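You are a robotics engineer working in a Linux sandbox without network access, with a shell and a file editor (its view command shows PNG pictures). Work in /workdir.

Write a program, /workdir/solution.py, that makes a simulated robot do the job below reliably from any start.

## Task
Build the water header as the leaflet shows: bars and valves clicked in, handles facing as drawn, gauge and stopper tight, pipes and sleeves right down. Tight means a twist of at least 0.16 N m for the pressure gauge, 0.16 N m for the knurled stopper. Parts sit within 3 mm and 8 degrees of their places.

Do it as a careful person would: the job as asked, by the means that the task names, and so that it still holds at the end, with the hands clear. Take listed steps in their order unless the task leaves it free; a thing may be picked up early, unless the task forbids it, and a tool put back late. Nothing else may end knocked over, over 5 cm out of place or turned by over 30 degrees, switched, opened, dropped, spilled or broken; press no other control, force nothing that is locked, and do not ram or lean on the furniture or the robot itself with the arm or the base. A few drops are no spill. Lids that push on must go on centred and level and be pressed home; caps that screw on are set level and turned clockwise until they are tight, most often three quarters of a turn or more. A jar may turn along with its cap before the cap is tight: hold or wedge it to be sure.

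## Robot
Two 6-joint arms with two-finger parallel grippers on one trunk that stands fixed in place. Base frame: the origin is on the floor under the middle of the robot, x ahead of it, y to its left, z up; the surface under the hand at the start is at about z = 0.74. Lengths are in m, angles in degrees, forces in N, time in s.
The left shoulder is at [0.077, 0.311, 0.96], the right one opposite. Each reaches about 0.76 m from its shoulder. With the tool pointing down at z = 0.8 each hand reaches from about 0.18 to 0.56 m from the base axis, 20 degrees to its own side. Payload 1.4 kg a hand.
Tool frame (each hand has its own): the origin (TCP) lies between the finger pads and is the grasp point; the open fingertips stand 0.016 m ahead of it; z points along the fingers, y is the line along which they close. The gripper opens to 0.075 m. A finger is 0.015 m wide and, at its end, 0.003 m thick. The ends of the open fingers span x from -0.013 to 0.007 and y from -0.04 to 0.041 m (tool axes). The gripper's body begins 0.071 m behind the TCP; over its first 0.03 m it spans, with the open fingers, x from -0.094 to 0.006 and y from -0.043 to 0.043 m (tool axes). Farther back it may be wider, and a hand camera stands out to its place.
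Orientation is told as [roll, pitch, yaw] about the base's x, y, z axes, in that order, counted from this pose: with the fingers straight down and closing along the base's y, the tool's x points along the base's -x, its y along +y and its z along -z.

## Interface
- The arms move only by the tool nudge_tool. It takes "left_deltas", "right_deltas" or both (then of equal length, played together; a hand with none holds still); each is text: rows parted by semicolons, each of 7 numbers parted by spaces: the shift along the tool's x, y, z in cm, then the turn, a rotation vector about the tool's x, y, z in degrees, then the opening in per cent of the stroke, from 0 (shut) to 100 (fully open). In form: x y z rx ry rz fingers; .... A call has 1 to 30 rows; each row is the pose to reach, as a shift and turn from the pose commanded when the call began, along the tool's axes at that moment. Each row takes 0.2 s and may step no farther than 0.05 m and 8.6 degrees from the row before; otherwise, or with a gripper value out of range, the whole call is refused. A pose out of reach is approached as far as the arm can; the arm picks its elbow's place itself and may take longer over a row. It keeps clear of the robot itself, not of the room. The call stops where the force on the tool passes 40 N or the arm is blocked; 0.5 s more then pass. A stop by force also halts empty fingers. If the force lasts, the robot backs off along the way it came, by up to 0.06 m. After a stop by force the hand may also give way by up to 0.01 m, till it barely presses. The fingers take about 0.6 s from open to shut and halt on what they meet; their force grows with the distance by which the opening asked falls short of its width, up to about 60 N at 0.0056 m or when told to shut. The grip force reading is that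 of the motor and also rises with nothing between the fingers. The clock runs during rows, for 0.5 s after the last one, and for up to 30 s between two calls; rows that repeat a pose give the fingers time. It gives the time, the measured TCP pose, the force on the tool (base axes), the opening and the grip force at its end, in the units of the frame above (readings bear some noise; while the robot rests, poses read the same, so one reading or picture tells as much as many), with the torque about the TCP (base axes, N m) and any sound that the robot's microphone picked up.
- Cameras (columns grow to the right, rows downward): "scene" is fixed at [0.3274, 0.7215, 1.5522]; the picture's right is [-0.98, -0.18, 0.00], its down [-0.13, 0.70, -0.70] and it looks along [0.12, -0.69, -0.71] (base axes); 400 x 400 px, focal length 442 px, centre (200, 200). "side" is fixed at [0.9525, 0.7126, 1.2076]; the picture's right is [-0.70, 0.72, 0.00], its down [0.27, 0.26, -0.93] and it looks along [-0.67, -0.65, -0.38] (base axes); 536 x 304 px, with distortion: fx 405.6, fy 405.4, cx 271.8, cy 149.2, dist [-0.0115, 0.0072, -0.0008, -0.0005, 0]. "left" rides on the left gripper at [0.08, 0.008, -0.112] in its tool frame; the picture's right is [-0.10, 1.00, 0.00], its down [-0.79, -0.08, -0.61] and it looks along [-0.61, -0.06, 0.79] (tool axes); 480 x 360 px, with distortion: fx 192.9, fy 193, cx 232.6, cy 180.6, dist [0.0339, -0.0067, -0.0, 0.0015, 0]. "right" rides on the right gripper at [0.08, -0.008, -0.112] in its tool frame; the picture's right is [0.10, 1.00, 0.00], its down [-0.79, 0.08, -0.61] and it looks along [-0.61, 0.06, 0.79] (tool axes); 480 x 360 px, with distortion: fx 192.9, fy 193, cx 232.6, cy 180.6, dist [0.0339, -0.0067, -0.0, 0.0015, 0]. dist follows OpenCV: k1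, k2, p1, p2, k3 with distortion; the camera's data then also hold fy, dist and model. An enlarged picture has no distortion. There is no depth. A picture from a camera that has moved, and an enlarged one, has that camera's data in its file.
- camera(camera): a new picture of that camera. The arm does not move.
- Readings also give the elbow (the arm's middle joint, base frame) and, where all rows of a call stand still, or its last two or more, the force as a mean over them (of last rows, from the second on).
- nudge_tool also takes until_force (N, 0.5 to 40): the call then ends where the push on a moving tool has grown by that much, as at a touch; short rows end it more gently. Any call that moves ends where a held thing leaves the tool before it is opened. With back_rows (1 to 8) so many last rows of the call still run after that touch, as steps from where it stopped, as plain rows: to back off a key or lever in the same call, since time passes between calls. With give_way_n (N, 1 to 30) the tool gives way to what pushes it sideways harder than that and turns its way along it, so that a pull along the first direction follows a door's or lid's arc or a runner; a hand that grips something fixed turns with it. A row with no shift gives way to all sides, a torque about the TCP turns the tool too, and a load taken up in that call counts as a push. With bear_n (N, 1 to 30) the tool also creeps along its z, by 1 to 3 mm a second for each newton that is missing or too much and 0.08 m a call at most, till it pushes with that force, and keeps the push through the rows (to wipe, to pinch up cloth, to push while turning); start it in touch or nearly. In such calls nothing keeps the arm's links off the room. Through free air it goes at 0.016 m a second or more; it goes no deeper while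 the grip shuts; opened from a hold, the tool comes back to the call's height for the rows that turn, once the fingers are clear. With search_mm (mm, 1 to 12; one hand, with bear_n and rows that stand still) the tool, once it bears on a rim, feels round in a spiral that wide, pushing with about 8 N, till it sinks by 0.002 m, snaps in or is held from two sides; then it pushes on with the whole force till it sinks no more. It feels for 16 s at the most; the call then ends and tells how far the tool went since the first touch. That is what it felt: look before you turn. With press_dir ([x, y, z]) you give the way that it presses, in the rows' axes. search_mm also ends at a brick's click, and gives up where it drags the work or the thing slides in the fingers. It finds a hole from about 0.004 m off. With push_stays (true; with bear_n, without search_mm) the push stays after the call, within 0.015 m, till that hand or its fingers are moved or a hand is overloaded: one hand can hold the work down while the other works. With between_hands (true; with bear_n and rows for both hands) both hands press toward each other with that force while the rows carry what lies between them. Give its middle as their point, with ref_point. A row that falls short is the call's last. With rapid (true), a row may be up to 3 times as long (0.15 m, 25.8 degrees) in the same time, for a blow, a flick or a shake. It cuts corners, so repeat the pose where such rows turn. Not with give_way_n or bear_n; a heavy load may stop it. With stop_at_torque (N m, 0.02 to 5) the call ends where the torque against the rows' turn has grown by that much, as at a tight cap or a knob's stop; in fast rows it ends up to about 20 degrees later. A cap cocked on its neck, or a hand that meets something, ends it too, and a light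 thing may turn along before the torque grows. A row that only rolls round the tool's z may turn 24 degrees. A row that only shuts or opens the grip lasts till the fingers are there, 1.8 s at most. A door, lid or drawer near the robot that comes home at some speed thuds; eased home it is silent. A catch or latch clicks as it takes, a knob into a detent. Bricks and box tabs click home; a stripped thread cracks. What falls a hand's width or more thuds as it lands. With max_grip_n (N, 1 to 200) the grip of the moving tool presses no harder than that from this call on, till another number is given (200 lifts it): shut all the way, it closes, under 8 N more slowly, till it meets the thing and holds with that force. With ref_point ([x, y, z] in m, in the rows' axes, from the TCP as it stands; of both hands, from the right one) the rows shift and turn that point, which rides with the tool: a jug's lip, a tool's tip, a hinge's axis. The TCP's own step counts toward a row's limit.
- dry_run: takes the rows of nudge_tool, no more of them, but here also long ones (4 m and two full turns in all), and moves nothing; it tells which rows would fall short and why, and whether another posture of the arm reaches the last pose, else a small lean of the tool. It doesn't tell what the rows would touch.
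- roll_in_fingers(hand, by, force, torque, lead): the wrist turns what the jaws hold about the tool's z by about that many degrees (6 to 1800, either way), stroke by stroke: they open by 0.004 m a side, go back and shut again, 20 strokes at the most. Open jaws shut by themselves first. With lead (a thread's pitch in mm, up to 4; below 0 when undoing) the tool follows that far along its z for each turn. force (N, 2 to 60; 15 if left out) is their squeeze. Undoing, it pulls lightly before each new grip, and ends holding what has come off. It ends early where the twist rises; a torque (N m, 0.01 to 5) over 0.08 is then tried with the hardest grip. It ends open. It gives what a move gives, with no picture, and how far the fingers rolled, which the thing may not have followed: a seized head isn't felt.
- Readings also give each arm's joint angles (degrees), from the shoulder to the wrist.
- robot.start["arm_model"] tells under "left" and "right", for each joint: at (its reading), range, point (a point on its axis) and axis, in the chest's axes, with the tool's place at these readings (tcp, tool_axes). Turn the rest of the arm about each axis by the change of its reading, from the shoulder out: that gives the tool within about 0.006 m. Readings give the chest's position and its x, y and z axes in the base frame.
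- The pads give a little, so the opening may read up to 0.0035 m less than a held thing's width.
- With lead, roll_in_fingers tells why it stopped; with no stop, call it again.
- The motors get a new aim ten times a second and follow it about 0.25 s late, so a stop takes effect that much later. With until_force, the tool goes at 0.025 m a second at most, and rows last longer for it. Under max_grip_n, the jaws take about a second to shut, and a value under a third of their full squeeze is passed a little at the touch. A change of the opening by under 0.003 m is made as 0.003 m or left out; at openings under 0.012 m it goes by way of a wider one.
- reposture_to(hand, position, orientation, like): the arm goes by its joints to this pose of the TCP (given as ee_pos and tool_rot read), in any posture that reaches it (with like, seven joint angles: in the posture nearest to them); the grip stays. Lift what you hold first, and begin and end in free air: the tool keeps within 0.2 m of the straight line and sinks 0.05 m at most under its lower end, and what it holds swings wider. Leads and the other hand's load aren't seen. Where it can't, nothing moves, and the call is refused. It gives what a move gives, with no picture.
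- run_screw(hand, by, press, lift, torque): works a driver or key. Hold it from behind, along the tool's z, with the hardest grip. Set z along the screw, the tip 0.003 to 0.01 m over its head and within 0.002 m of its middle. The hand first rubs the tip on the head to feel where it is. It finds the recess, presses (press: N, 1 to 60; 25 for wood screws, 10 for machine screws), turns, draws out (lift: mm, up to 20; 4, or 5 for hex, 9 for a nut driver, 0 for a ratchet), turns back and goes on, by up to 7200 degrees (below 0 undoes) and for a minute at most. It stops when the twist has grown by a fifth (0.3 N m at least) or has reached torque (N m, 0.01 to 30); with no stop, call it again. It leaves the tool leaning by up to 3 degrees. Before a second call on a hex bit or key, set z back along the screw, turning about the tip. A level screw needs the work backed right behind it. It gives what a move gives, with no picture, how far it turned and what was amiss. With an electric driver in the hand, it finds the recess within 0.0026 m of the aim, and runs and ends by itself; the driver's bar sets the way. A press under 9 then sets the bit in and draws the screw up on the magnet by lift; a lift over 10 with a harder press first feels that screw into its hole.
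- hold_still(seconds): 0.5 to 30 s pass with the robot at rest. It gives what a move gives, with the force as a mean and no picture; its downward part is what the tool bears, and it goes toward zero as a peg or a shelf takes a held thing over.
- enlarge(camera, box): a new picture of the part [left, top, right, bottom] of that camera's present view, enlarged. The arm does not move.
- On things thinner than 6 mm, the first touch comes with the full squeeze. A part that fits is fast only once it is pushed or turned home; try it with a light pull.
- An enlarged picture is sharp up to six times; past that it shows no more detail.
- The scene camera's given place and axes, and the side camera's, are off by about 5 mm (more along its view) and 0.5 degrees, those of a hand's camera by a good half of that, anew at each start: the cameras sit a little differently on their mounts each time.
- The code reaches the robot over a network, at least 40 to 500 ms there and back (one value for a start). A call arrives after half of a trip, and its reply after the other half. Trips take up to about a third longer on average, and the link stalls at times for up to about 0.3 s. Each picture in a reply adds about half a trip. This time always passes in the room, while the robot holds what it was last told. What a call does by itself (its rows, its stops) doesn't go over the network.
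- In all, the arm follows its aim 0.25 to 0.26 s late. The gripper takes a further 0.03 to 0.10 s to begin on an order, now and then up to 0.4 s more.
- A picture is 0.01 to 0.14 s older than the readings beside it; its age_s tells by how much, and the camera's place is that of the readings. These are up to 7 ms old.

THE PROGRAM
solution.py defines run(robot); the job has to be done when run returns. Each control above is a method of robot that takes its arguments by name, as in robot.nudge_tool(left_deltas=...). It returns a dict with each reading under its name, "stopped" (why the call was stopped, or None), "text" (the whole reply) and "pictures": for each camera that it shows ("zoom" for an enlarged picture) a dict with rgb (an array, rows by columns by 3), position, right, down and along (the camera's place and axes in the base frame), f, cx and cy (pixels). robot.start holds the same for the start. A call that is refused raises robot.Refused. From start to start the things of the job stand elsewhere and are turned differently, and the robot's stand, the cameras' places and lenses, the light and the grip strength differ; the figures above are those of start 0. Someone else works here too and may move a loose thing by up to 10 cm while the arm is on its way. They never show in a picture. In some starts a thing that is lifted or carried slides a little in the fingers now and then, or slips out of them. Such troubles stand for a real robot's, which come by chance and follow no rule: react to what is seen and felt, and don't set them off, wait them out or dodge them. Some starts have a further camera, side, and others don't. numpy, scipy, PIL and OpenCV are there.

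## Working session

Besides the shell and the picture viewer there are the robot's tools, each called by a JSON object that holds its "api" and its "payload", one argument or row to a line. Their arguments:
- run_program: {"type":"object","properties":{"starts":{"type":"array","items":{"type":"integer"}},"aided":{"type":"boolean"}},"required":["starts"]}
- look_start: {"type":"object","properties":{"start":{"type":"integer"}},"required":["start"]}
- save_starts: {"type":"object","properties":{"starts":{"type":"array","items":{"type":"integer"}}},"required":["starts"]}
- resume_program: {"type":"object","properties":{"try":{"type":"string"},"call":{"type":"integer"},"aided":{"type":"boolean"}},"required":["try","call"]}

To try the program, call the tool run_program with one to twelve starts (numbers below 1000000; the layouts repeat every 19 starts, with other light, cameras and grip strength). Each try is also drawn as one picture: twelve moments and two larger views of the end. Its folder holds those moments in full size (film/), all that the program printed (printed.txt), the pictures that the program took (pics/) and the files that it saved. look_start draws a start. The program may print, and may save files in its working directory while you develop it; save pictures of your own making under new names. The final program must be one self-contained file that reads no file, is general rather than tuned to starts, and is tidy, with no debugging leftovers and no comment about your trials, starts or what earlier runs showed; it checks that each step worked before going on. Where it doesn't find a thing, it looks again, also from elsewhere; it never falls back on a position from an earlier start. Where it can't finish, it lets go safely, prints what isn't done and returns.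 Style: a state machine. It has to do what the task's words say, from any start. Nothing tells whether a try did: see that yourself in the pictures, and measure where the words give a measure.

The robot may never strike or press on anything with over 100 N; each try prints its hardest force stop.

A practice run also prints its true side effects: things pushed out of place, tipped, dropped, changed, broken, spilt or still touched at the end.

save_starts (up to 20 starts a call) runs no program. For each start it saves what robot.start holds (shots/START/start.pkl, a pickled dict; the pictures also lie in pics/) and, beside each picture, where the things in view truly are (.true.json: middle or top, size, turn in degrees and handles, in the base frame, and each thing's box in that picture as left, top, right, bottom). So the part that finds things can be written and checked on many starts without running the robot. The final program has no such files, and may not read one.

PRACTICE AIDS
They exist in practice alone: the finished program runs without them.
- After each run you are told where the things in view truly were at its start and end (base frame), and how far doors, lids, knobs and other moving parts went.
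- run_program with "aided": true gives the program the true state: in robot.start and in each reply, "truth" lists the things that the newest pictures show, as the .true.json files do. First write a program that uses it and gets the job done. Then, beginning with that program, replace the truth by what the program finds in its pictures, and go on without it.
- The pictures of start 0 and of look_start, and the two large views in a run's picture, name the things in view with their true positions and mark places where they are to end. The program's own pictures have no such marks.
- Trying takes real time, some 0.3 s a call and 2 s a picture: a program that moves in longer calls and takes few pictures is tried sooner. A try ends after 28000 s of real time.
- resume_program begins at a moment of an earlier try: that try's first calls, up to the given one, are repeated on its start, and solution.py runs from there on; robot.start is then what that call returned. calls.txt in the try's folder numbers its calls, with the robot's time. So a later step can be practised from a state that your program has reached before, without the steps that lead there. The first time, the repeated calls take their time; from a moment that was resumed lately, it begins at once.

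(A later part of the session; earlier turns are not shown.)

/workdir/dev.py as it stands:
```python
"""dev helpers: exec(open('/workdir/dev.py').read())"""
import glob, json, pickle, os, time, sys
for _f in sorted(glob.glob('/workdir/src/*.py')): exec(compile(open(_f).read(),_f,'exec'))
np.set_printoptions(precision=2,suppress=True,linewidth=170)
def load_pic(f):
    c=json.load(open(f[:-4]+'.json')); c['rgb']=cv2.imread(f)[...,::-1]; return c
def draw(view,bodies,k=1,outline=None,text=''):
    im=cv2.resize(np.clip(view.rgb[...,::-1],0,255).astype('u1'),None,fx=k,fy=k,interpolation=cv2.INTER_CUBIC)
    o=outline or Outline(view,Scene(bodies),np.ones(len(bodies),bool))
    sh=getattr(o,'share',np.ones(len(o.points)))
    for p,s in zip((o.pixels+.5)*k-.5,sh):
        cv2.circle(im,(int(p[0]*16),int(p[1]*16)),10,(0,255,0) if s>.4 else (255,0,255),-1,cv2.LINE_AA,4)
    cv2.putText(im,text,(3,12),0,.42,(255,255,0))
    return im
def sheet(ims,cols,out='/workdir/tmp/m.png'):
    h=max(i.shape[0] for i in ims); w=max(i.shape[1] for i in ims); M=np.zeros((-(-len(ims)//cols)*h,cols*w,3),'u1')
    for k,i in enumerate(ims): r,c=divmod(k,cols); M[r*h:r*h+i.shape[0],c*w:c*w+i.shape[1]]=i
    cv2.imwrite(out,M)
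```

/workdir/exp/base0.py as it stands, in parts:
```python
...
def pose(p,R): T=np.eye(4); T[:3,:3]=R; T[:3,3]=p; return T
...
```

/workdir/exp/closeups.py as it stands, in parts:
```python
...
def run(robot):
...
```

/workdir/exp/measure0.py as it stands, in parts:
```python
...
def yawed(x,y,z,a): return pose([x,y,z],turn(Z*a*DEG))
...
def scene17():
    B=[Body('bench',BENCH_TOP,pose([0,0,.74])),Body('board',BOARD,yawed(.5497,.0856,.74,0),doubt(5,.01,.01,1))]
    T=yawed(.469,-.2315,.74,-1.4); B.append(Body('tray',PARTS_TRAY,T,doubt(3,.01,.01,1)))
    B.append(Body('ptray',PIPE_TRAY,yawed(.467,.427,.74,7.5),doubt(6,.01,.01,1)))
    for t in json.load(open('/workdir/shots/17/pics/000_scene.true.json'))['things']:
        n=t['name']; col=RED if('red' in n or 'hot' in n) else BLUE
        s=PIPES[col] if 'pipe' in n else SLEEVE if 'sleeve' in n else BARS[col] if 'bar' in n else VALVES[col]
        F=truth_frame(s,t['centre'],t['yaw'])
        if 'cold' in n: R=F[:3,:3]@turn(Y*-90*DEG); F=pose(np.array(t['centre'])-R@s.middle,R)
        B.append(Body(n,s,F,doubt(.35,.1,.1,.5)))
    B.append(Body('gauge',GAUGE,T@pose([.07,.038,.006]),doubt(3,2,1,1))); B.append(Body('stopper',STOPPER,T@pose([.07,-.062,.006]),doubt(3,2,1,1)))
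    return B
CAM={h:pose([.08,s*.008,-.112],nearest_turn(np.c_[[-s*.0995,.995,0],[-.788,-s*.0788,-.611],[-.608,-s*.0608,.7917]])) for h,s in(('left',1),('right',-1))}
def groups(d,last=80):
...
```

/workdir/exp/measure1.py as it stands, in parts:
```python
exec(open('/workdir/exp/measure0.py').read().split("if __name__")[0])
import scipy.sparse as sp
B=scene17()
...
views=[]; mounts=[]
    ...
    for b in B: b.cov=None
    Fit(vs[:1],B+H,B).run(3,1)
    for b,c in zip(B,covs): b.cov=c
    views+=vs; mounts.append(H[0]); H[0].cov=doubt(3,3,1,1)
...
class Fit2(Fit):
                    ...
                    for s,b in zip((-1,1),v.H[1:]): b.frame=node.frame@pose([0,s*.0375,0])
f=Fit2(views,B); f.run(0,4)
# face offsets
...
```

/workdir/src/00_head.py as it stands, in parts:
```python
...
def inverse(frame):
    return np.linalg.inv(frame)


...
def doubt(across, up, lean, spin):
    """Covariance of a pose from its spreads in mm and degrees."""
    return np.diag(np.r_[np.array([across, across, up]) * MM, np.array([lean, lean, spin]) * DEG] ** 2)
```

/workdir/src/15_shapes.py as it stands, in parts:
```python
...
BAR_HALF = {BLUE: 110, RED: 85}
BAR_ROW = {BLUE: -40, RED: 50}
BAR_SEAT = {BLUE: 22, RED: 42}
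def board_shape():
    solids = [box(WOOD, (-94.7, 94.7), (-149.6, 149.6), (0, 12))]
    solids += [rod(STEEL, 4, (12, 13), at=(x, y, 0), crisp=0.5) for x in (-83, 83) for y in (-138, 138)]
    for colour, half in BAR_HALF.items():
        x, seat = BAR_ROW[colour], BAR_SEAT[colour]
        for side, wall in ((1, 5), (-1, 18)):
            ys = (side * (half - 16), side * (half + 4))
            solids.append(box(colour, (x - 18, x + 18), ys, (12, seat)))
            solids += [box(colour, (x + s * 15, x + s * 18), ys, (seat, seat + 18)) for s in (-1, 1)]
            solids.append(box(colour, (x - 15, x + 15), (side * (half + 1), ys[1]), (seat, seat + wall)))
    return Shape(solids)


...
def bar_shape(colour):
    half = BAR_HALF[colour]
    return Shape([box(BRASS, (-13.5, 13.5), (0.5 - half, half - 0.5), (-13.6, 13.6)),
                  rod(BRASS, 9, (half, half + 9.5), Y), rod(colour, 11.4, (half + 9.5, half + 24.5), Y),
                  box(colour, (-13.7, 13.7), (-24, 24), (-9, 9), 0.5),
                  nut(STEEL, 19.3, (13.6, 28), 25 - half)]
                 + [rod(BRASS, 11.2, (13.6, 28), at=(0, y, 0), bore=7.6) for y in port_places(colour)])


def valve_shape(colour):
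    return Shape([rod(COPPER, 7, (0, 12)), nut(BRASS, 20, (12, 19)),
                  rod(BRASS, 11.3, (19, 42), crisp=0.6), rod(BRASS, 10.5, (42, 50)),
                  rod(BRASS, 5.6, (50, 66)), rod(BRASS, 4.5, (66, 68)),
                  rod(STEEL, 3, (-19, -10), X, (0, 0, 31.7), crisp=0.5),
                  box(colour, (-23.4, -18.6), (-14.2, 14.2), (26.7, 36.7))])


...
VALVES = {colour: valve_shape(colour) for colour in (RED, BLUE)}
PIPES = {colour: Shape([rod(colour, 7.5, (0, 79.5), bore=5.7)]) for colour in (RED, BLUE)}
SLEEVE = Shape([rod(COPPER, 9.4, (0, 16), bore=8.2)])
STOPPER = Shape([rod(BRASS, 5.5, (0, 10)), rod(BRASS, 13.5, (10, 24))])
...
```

View /workdir/tmp/m1.png

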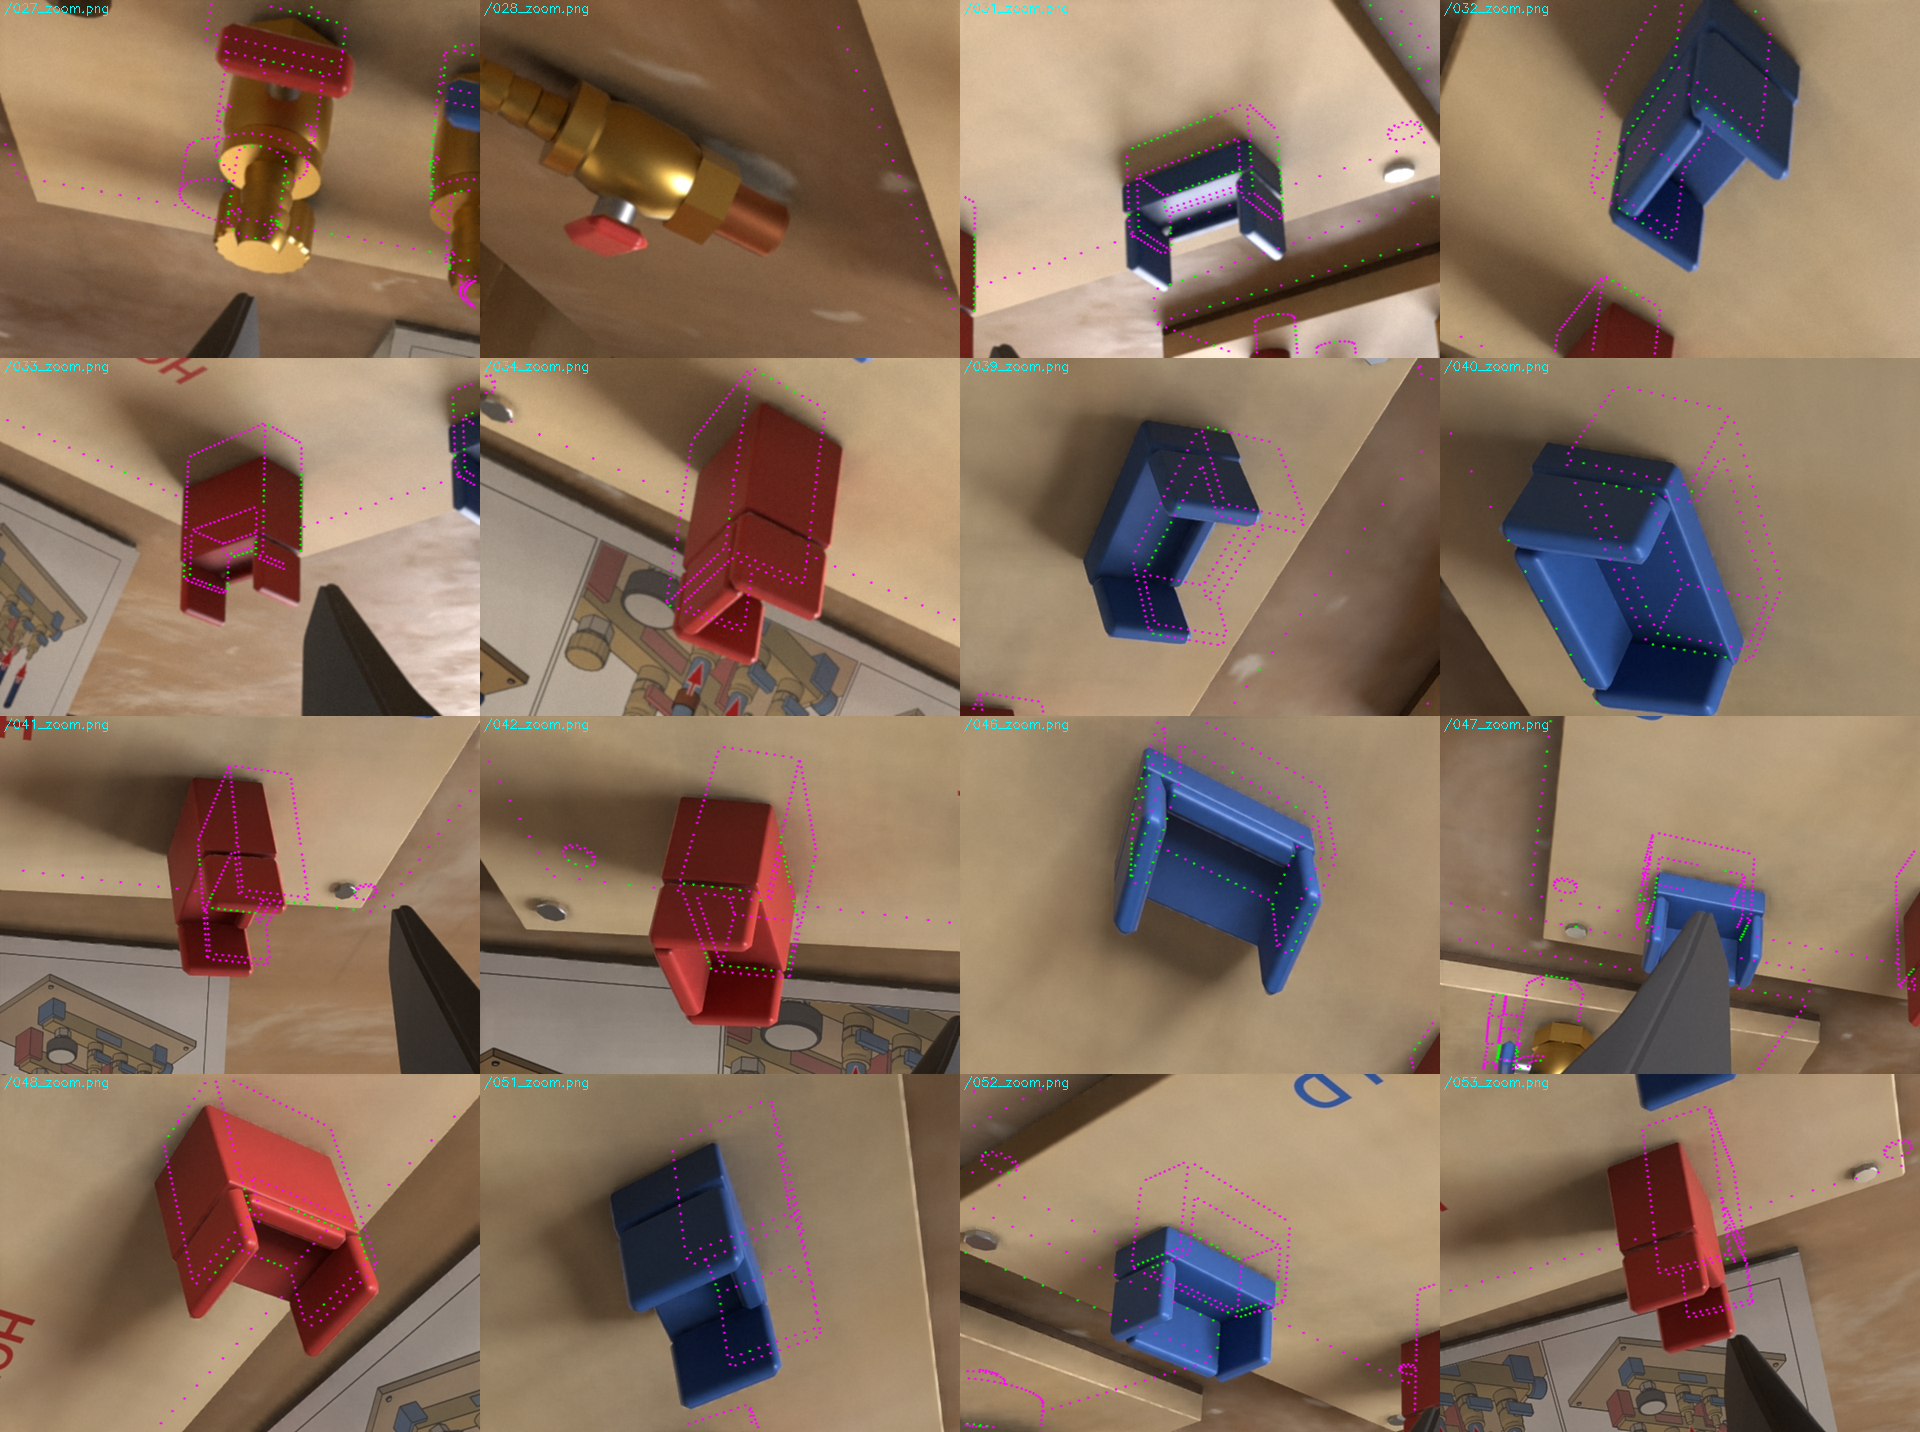

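```bash
cd /workdir; python3 - <<'E'
s=open('exp/measure1.py').read()
s=s.replace("    Fit(vs[:1],B+H,B).run(3,1)\n","    F0=vs[0].frame; Fit(vs[:1],B+H,B).run(3,1)\n    for v in vs[1:]: v.frame=vs[0].frame@inverse(F0)@v.frame\n")
open('exp/measure1.py','w').write(s)
E
python3 exp/measure1.py
```

```text
rms px 0.6007811514484553 0.47375490941629456
('board', 0) x+ +0.0(0.3) x- -0.6(0.3) y+ +0.4(0.3) y- -0.1(0.3) z+ -0.5(0.1) z- +0.1(0.1)
('board', 1) bot -0.0(0.4) cx -0.4(0.4) cy -0.2(0.4) r +0.2(0.2) top -0.4(0.3)
('board', 2) bot +0.1(0.5) cx -0.3(0.4) cy +0.2(0.3) r +0.0(0.2) top -0.0(0.4)
('board', 3) bot +0.0(0.4) cx -0.1(0.6) cy -0.3(0.4) r -0.2(0.3) top -0.1(0.5)
('board', 4) bot +0.2(0.5) cx -0.1(0.6) cy +0.2(0.4) r +0.1(0.2) top -0.4(0.5)
('board', 5) x+ -0.2(0.4) x- -1.1(0.3) y+ +1.1(0.3) y- -1.0(0.3) z+ -0.5(0.2) z- +0.2(0.2)
('board', 6) x+ -0.4(0.3) x- -0.7(0.3) y+ +0.4(0.3) y- -0.8(0.3) z+ +0.5(0.2) z- +0.3(0.8)
('board', 7) x+ -0.3(0.3) x- -0.3(0.3) y+ +0.4(0.3) y- -0.7(0.3) z+ -0.1(0.2) z- -0.1(0.4)
('board', 8) x+ +0.3(0.8) y+ +0.2(0.3) y- +0.8(0.3) z+ -1.2(0.2) z- -0.3(0.3)
('board', 9) x+ -0.4(0.4) x- -1.2(0.3) y+ +1.4(0.3) y- -0.8(0.3) z+ -0.2(0.3) z- +0.2(0.2)
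('board', 10) x+ -0.4(0.3) x- -0.7(0.3) y+ +0.7(0.3) y- -0.5(0.3) z+ +0.3(0.2)
('board', 11) x+ -1.1(0.3) x- -0.3(0.3) y+ +0.7(0.3) y- -0.7(0.3) z+ +1.0(0.2) z- +0.2(0.4)
('board', 12) x+ -0.5(0.4) x- +1.0(1.1) y+ -0.4(0.3) y- +0.1(0.3) z+ -0.0(0.2) z- +0.1(0.4)
('board', 13) x+ +1.6(0.4) x- +0.5(0.3) y+ +0.8(0.3) y- -0.9(0.3) z+ -0.8(0.3) z- +0.0(0.2)
('board', 14) x+ -0.5(0.4) x- +0.8(0.3) y+ +0.2(0.3) y- -0.9(0.3) z+ -0.0(0.2)
('board', 15) x+ -0.3(0.3) x- +1.7(0.3) y+ +0.1(0.3) y- -0.7(0.3) z+ +0.4(0.2) z- -0.8(0.4)
('board', 16) x+ +1.1(0.9) y+ -0.0(0.3) y- +0.9(0.4) z+ -1.0(0.2) z- -0.5(0.5)
('board', 17) x+ +1.9(0.4) x- +0.3(0.3) y+ +0.8(0.3) y- -0.6(0.3) z+ -0.3(0.3) z- -0.1(0.2)
('board', 18) x+ -1.3(0.5) x- +0.5(0.3) y+ +0.5(0.3) y- -0.2(0.3) z+ +0.6(0.3)
('board', 19) x+ -0.7(0.4) x- +1.5(0.4) y+ +0.5(0.3) y- -0.8(0.3) z+ +0.6(0.2) z- -0.7(0.4)
('board', 20) x+ +0.9(0.6) y+ +0.0(0.3) y- -1.0(0.3) z+ +0.5(0.2) z- +0.8(0.9)
('cold', 0) x+ -0.6(0.2) x- +0.1(0.2) y+ -0.9(0.3) y- -0.7(0.3) z+ +0.3(0.3) z- +0.5(0.3)
('cold', 1) cy -0.7(0.8) r -0.3(1.0)
('cold', 2) bot -0.4(0.8) cx +0.1(0.4) cy -0.0(0.4) r -0.1(0.1) top -1.1(0.5)
('cold', 3) x+ +0.0(0.3) y+ -0.2(0.6) y- -1.6(0.3) z+ -0.2(0.3) z- +1.4(0.3)
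('cold', 4) flat -0.6(0.3) z+ +0.5(0.3) z- +0.3(0.4)
('cold', 5) bore +0.3(0.5) cx -0.1(0.3) cy -0.9(0.3) r +0.3(0.2) top -0.0(0.3)
('cold', 6) bore +1.1(0.7) bot -0.3(0.7) cx +0.1(0.3) cy -1.1(0.3) r +0.1(0.2) top +0.4(0.3)
('cold', 7) bore +1.4(0.7) bot -0.7(1.0) cx +0.0(0.3) cy -1.0(0.3) r +0.2(0.2) top +0.6(0.3)
('gauge', 1) bot -0.7(1.1)
('gauge', 2) bot -0.5(0.7) r -0.4(0.2) top +0.7(0.7)
('gauge', 3) bot +0.5(0.7) r +0.3(0.2) top +0.5(0.7)
('hot', 0) x+ +0.3(0.2) x- +0.8(0.2) y+ -0.6(0.2) y- -0.1(0.1) z+ -0.1(0.2) z- +0.7(0.2)
('hot', 1) cx +0.4(0.3) cy -0.5(0.3) r +0.1(0.1) top -0.9(0.2)
('hot', 2) bot -0.2(0.2) cx +0.6(0.2) cy -0.4(0.2) r -0.2(0.1) top -0.5(0.2)
('hot', 3) x- +0.2(0.2) y+ +0.4(0.3) y- -0.9(0.2) z+ -0.0(0.3) z- +0.8(0.2)
('hot', 4) flat -0.3(0.1) z+ +0.2(0.2) z- +0.4(0.4)
('hot', 5) bore +0.4(0.1) bot +0.7(0.3) cx +0.5(0.2) cy -0.4(0.2) r +0.4(0.1) top +0.3(0.2)
('hot', 6) bore +0.4(0.1) bot +0.6(0.2) cx +0.6(0.2) cy -0.4(0.1) r +0.4(0.1) top +0.2(0.2)
('pipe', 0) bore +0.1(0.1) bot +0.1(0.2) r +0.2(0.0) top -0.1(0.2)
('ptray', 0) x+ -0.1(1.0) x- +0.2(1.0) y+ -0.1(1.0) y- +0.0(1.0) z+ -0.1(0.2) z- +0.2(0.2)
('sleeve', 0) bore +0.0(0.0) bot -0.8(0.2) r -0.2(0.0) top -0.4(0.2)
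('stopper', 1) bot -0.6(1.0) r -0.1(0.3) top +1.1(1.0)
('tray', 0) x+ +0.6(0.7) x- +0.5(0.7) y+ -1.2(0.7) y- -0.3(0.7) z+ -0.5(0.1) z- -0.7(0.2)
('tray', 1) bot -0.0(0.7) cx -0.4(0.8) cy +0.7(0.8) r -1.0(0.3) top -0.7(0.6)
('tray', 4) bot -0.0(0.7) cx -0.2(0.9) cy -0.2(1.0) r +0.1(0.9) top -0.2(0.6)
('tray', 5) bot -0.6(0.6) cx -0.0(0.8) cy -0.2(1.0) r +0.2(0.9) top -0.5(0.6)
('valve', 1) flat +0.5(0.1) z- +1.1(0.2)
('valve', 2) bot -0.5(0.9) r +0.2(0.0) top +0.8(0.3)
('valve', 3) bot +0.4(0.3) r +0.5(0.1) top -1.6(0.2)
('valve', 4) bot -0.7(0.4) r -0.0(0.0) top -0.4(0.3)
('valve', 5) bot +0.4(0.5) r +0.0(0.1) top -0.2(0.2)
('valve', 6) bot +1.4(0.6) r +0.0(0.1) top -0.8(0.4)
('valve', 7) x+ +0.2(0.1) x- +0.4(0.1) y+ -0.1(0.1) y- +0.3(0.1) z+ -0.1(0.2) z- +0.3(0.2)
board [550.6   84.77 740.  ] [-0.01 -0.01 -0.  ] 0.76
tray [ 471.1  -234.71  740.  ] [-0.   -0.   -1.38] 0.61
ptray [467.98 426.13 740.  ] [0.   0.01 7.48] 0.6
blue pipe stub [523.72 539.25 756.34] [0.01 0.01 8.  ] 0.86
copper sleeve [ 389.27 -329.27  756.01] [ 0.03  0.02 -1.  ] 0.76
blue pipe stub [530.35 489.79 756.23] [ 0.03 -0.03  8.  ] 0.88
copper sleeve [ 390.55 -279.03  756.  ] [ 0.02  0.04 -1.  ] 0.8
blue pipe stub [536.82 440.21 756.31] [0.01 0.03 8.  ] 0.88
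copper sleeve [ 391.63 -229.12  756.01] [ 0.    0.02 -1.  ] 0.84
red pipe stub [543.32 390.64 756.2 ] [ 0.08 -0.02  8.  ] 0.89
copper sleeve [ 392.88 -179.27  756.  ] [-0.01  0.03 -1.  ] 0.8
red pipe stub [549.92 341.08 756.17] [ 0.06 -0.02  8.  ] 0.87
copper sleeve [ 393.86 -129.27  755.98] [-0. -0. -1.] 0.79
cold water bar [385.56 302.88 769.93] [119.35 -15.8  118.8 ] 0.68
blue handled valve [ 469.14 -130.9   744.05] [-0.03  0.05 -0.58] 0.58
blue handled valve [ 467.85 -180.86  744.05] [ 0.02 -0.01 -1.29] 0.62
blue handled valve [ 466.86 -230.69  743.98] [ 0.05 -0.04 -0.77] 0.64
hot water bar [463.42 418.85 769.78] [0.08 0.13 7.6 ] 0.7
red handled valve [ 465.72 -280.79  743.97] [ 0.02 -0.03 -1.19] 0.61
gauge [ 540.7  -195.61  746.82] [-0.59  3.19 -1.37] 0.27
stopper [ 538.29 -294.61  746.78] [ 0.12 -0.19 -1.4 ] 0.16
```

View /workdir/tmp/m1.png

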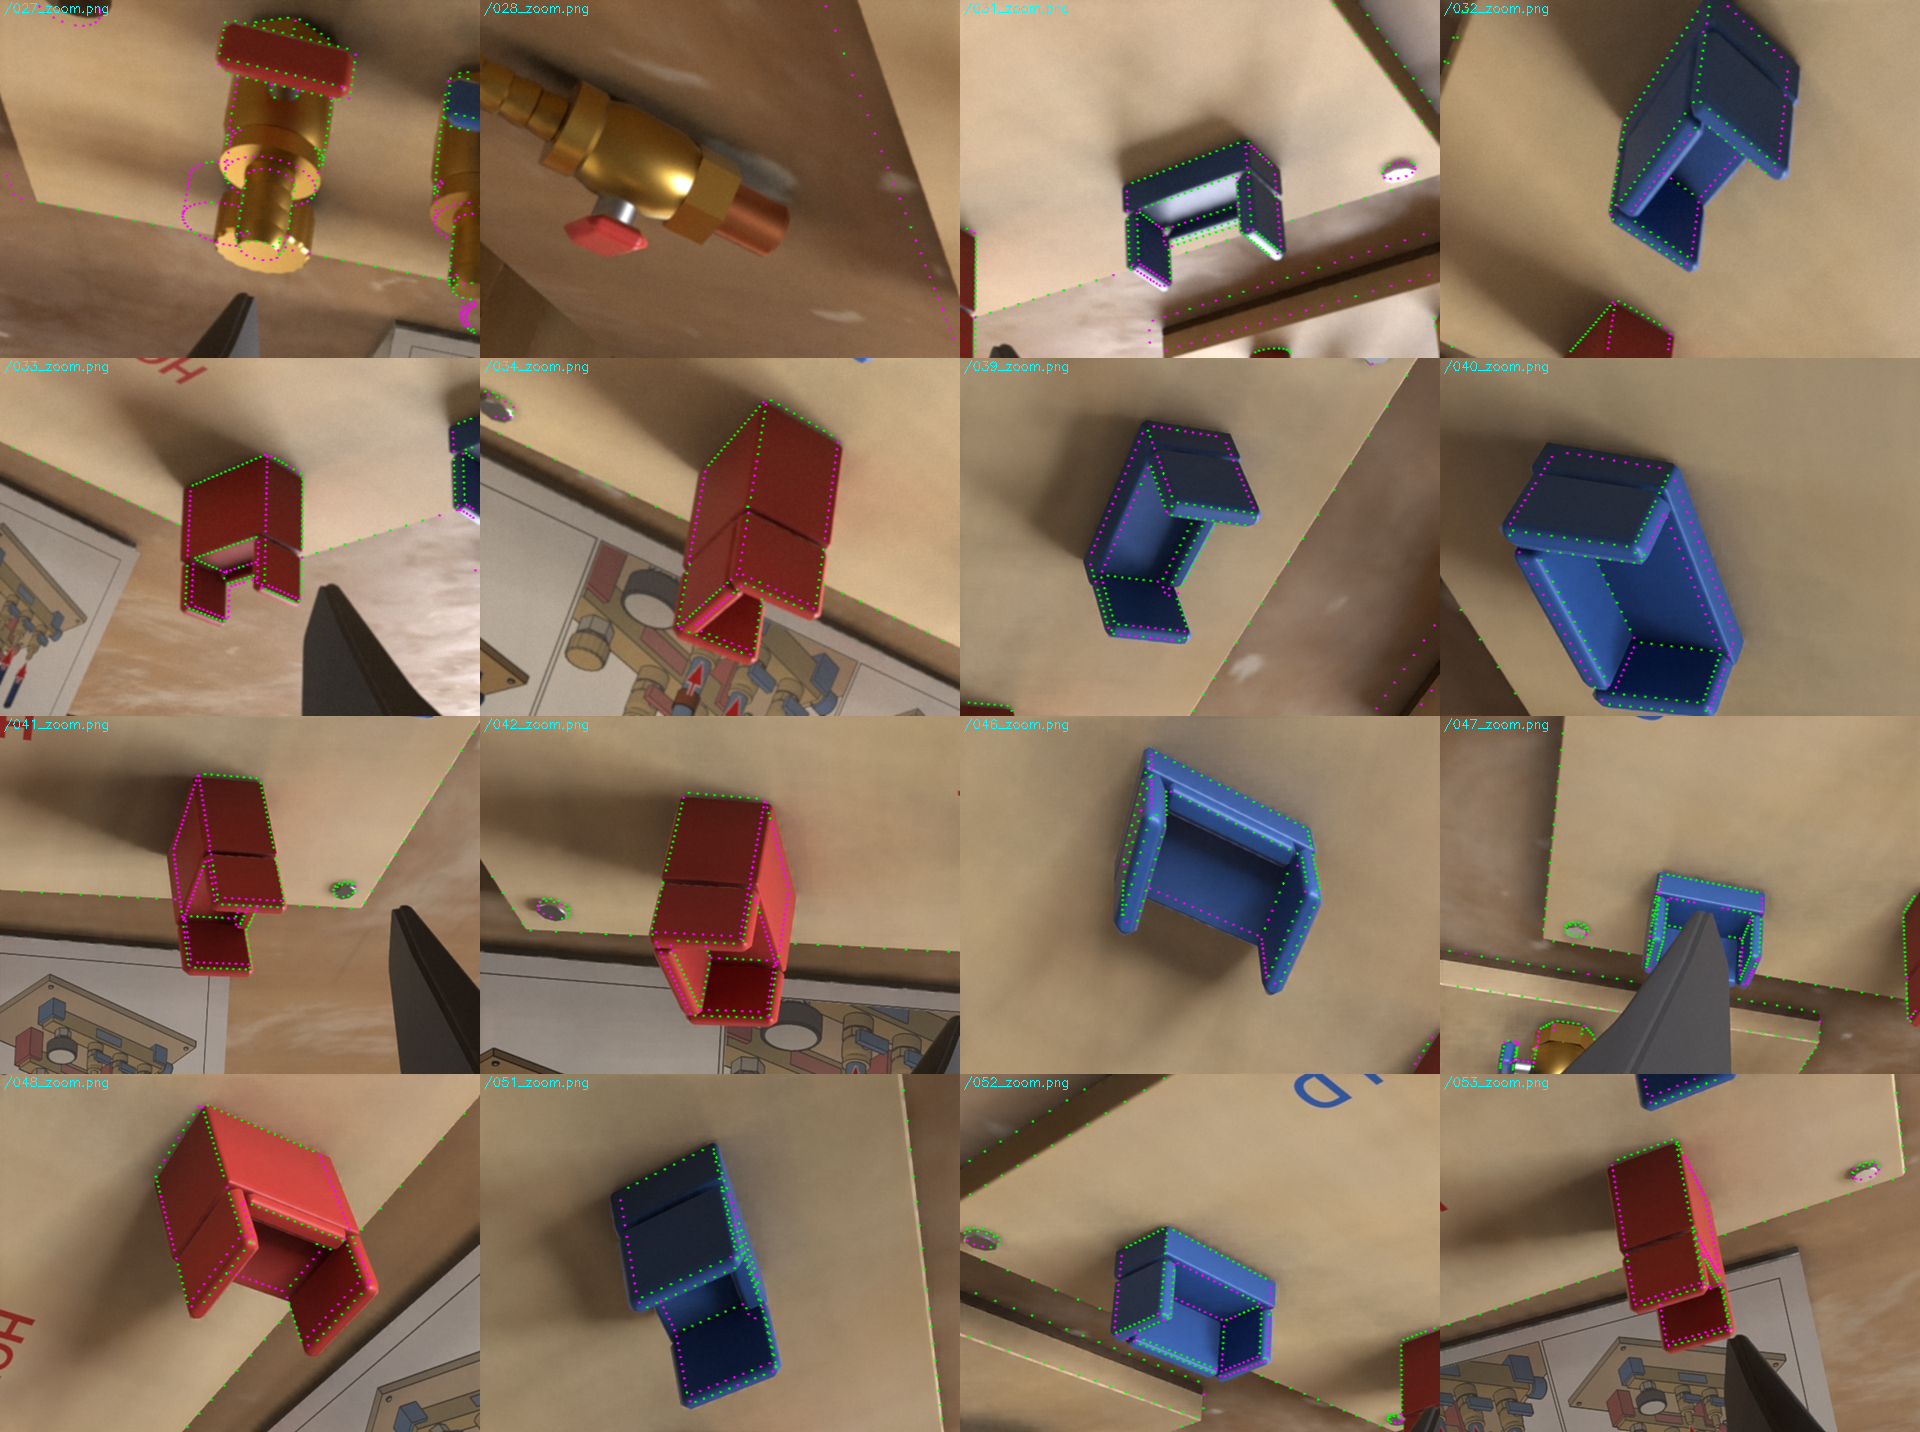

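```bash
cd /workdir; python3 - <<'E'
s=open('src/15_shapes.py').read()
s=s.replace("BAR_ROW = {BLUE: -40, RED: 50}","BAR_ROW = {BLUE: -40.5, RED: 51}")
s=s.replace("ys = (side * (half - 16), side * (half + 4))","ys = (side * (half - 17), side * (half + 5))")
s=s.replace("box(colour, (x - 18, x + 18), ys, (12, seat))","box(colour, (x - 18.6, x + 18.6), ys, (12, seat))")
s=s.replace("(x + s * 15, x + s * 18), ys, (seat, seat + 18))","(x + s * 15, x + s * 18.2), ys, (seat, seat + 18.5))").replace("((1, 5), (-1, 18))","((1, 4), (-1, 18.2))")
s=s.replace("rod(colour, 7.5, (0, 79.5), bore=5.7)","rod(colour, 7.8, (0, 80), bore=5.8)").replace("rod(COPPER, 9.4, (0, 16), bore=8.2)","rod(COPPER, 9.3, (0, 16), bore=8.2)")
s=s.replace("rod(BRASS, 11.2, (13.6, 28), at=(0, y, 0), bore=7.6)","rod(BRASS, 11.6, (13.6, 28), at=(0, y, 0), bore=8)")
s=s.replace("(half + 9.5, half + 24.5)","(half + 9.3, half + 24.4)").replace("(half, half + 9.5)","(half, half + 9.3)")
s=s.replace("nut(BRASS, 20, (12, 19))","nut(BRASS, 21, (12.5, 20))").replace("rod(BRASS, 11.3, (19, 42), crisp=0.6), rod(BRASS, 10.5, (42, 50))","rod(BRASS, 11.5, (20, 42), crisp=0.6), rod(BRASS, 11, (42, 48))").replace("rod(BRASS, 5.6, (50, 66)), rod(BRASS, 4.5, (66, 68))","rod(BRASS, 5.6, (48, 65.6)), rod(BRASS, 4.5, (65.6, 67.4))").replace("rod(COPPER, 7, (0, 12))","rod(COPPER, 7, (0, 12.5))")
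s=s.replace("(-23.4, -18.6)","(-23.1, -18.5)")
open('src/15_shapes.py','w').write(s)
s=open('exp/measure0.py').read()
s=s.replace("yawed(.5497,.0856,.74,0)","yawed(.5506,.0848,.74,0)").replace("yawed(.469,-.2315,.74,-1.4)","yawed(.4715,-.235,.74,-1.4)").replace("yawed(.467,.427,.74,7.5)","yawed(.468,.426,.74,7.5)").replace("pose([.07,.038,.006])","pose([.07,.045,.006])").replace("pose([.07,-.062,.006])","pose([.07,-.055,.006])")
s=s.replace("    return B\nCAM","    return B\nCAM")
open('exp/measure0.py','w').write(s)
s=open('exp/measure1.py').read()
s=s.replace("f=Fit2(views,B); f.run(0,4)","""for m in mounts: m.cov=None
for b in B[-2:]:
    b.cov=doubt(5,4,.1,.1); Fit([v for v in views[:27]],B,[b]).run(3,2); b.cov=doubt(2,2,.1,.1)
for m in mounts: m.cov=doubt(3,3,1,1)
f=Fit2(views,B); f.run(0,4)""")
open('exp/measure1.py','w').write(s)
E
python3 exp/measure1.py | grep -v "^('board', [1-4])" | grep -v "pipe stub\|copper sl"
```

```text
rms px 0.5674850945632437 0.4699147318030174
('board', 0) x+ +0.1(0.3) x- -0.7(0.3) y+ +0.4(0.3) y- -0.1(0.3) z+ -0.5(0.1) z- +0.2(0.1)
('board', 5) x+ +0.1(0.3) x- -0.3(0.3) y+ +0.4(0.3) y- -0.3(0.3) z+ -0.4(0.2) z- +0.2(0.2)
('board', 6) x+ -0.1(0.3) x- -0.3(0.3) y+ -0.2(0.3) y- +0.1(0.3) z+ +0.1(0.2)
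('board', 7) x+ +0.0(0.3) x- +0.4(0.3) y+ -0.1(0.3) y- -0.2(0.3) z+ -0.0(0.2) z- -0.4(0.3)
('board', 8) x+ -0.0(0.9) y+ -0.4(0.3) y- +1.1(0.4) z+ -0.7(0.2) z- -0.6(0.4)
('board', 9) x+ +0.1(0.3) x- -0.4(0.3) y+ +0.5(0.3) y- -0.0(0.3) z+ -0.3(0.2) z- +0.2(0.2)
('board', 10) x+ -0.2(0.3) x- -0.3(0.3) y+ +0.0(0.3) y- +0.2(0.3) z+ -0.0(0.2)
('board', 11) x+ -0.1(0.3) x- +0.2(0.3) y+ -0.0(0.3) y- +0.3(0.3) z+ +0.2(0.2) z- -0.7(0.3)
('board', 12) x+ -0.5(0.4) x- +0.3(0.8) y+ -0.2(0.3) y- -0.3(0.3) z+ +0.1(0.2) z- +0.3(0.3)
('board', 13) x+ +0.6(0.3) x- +0.4(0.3) y+ +0.1(0.3) y- -0.3(0.3) z+ -0.3(0.2) z- +0.2(0.2)
('board', 14) x+ -0.2(0.3) x- +0.6(0.3) y+ -0.3(0.3) y- -0.2(0.3) z+ +0.0(0.2)
('board', 15) x+ -0.1(0.3) x- +1.4(0.3) y+ +0.0(0.3) y- -0.3(0.3) z+ -0.2(0.2) z- -1.0(0.3)
('board', 16) x+ -0.5(0.9) y+ -0.6(0.3) y- +1.1(0.5) z+ -0.3(0.2) z- -0.6(0.5)
('board', 17) x+ +0.7(0.3) x- +0.2(0.3) y+ +0.3(0.3) y- -0.0(0.3) z+ -0.1(0.3) z- +0.2(0.2)
('board', 18) x+ -0.4(0.5) x- +0.2(0.3) y+ -0.3(0.3) y- +0.2(0.3) z+ +0.0(0.3)
('board', 19) x+ -0.8(0.4) x- +0.8(0.4) y+ -0.3(0.3) y- -0.5(0.3) z+ +0.2(0.2) z- -0.8(0.3)
('board', 20) x+ -0.3(0.5) y+ +0.0(0.3) y- -0.4(0.3) z+ +0.6(0.2) z- +0.9(0.9)
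('cold', 0) x+ -0.6(0.2) x- +0.1(0.2) y+ -0.8(0.3) y- -0.6(0.2) z+ +0.3(0.3) z- +0.5(0.3)
('cold', 1) cy -0.6(0.8) r -0.3(1.0)
('cold', 2) bot -0.5(0.8) cx -0.0(0.3) cy -0.1(0.3) r -0.1(0.1) top -0.6(0.5)
('cold', 3) x+ +0.1(0.3) y+ -0.2(0.6) y- -1.6(0.3) z+ -0.2(0.3) z- +1.3(0.3)
('cold', 4) flat -0.6(0.3) z+ +0.5(0.3) z- +0.2(0.4)
('cold', 5) bore -0.3(0.5) cx +0.1(0.3) cy -1.0(0.3) r -0.0(0.2) top -0.1(0.3)
('cold', 6) bore +0.4(0.7) bot -1.0(0.8) cx -0.0(0.3) cy -1.0(0.3) r +0.0(0.2) top +0.2(0.3)
('cold', 7) bore +0.8(0.6) bot -0.6(1.0) cx +0.1(0.3) cy -1.0(0.3) r +0.1(0.1) top +0.5(0.3)
('gauge', 2) bot -2.0(0.7) r +0.1(0.1) top +0.5(0.7)
('gauge', 3) bot +0.8(0.7) r +0.9(0.1) top +0.7(0.7)
('hot', 0) x+ +0.0(0.2) x- +0.6(0.2) y+ -0.8(0.2) y- -0.2(0.1) z+ +0.1(0.2) z- +0.8(0.2)
('hot', 1) cx +0.3(0.3) cy -0.5(0.3) r +0.1(0.1) top -0.8(0.2)
('hot', 2) bot -0.9(0.2) cx +0.4(0.2) cy -0.5(0.2) r -0.2(0.1) top -0.6(0.2)
('hot', 3) x- +0.0(0.2) y+ +0.3(0.3) y- -1.1(0.2) z+ +0.2(0.3) z- +0.9(0.2)
('hot', 4) flat -0.4(0.1) z+ +0.2(0.2) z- +0.5(0.3)
('hot', 5) bore +0.0(0.1) bot +0.7(0.3) cx +0.4(0.2) cy -0.6(0.2) r +0.1(0.1) top +0.4(0.2)
('hot', 6) bore +0.1(0.0) bot +0.7(0.2) cx +0.5(0.2) cy -0.5(0.1) r +0.2(0.0) top +0.3(0.2)
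('pipe', 0) bore -0.2(0.1) bot +0.4(0.2) r -0.1(0.0) top -0.0(0.2)
('ptray', 0) x+ -0.1(1.0) x- +0.1(1.0) y+ -0.3(1.0) y- +0.3(1.0) z+ +0.1(0.2) z- +0.5(0.2)
('sleeve', 0) bore +0.0(0.0) bot -0.8(0.2) r -0.2(0.0) top -0.4(0.2)
('stopper', 1) bot -0.6(0.9) r +0.2(0.1) top +0.4(0.9)
('tray', 0) x+ +0.3(0.6) x- +0.3(0.6) y+ -0.2(0.6) y- -0.0(0.6) z+ -0.5(0.1) z- -0.6(0.2)
('tray', 1) bot -0.5(0.8) cx -0.5(1.1) cy -0.1(1.1) r -0.3(1.0) top -0.5(0.8)
('tray', 3) cx -0.8(1.0) cy +0.2(1.0) r -0.2(1.0) top +0.5(1.0)
('tray', 4) bot -0.1(0.8) cx -0.5(0.8) cy -0.1(0.9) r +0.0(0.6) top +0.3(0.6)
('tray', 5) bot -0.3(0.6) cx +0.1(0.8) cy -0.3(0.8) r +0.0(0.6) top -0.2(0.5)
('tray', 6) bot +0.3(1.1) cx +0.0(1.0) r +0.9(0.9) top -0.1(1.0)
('tray', 7) bot -1.1(0.4) cx +1.4(0.7) cy +0.4(0.7) r +0.1(0.2) top -0.8(0.4)
('valve', 1) flat +0.2(0.1) z- +0.8(0.2)
('valve', 2) bot +0.8(0.9) r +0.3(0.0)
('valve', 3) bot -0.1(0.8) r +0.4(0.0) top -0.5(0.2)
('valve', 4) bot -0.2(0.2) r -0.0(0.0) top -0.4(0.3)
('valve', 5) bot +0.8(0.6) r -0.0(0.1) top -0.0(0.2)
('valve', 6) bot +1.3(0.8) r -0.1(0.1) top -0.6(0.4)
('valve', 7) x+ +0.1(0.1) x- +0.2(0.1) y+ -0.1(0.1) y- +0.5(0.1) z+ -0.3(0.2) z- +0.2(0.2)
board [550.56  84.5  740.  ] [-0.   -0.01 -0.01] 0.81
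tray [ 471.09 -235.74  740.  ] [-0.   -0.   -1.54] 0.59
ptray [467.8  426.26 740.  ] [-0.    0.    7.48] 0.62
cold water bar [385.47 302.84 769.95] [119.48 -15.8  118.73] 0.69
blue handled valve [ 468.95 -131.01  744.36] [-0.    0.04 -1.01] 0.64
blue handled valve [ 467.67 -181.05  744.32] [ 0.01 -0.   -1.35] 0.7
blue handled valve [ 466.5  -230.99  744.29] [-0.   -0.04 -0.83] 0.72
hot water bar [463.43 418.94 769.78] [0.1  0.18 7.63] 0.72
red handled valve [ 465.26 -280.92  744.31] [ 0.01 -0.05 -1.27] 0.67
gauge [ 542.93 -182.66  750.58] [ 0.31 -0.41 -1.4 ] 0.75
stopper [ 539.66 -283.47  751.54] [ 0.01 -0.06 -1.4 ] 0.59
```

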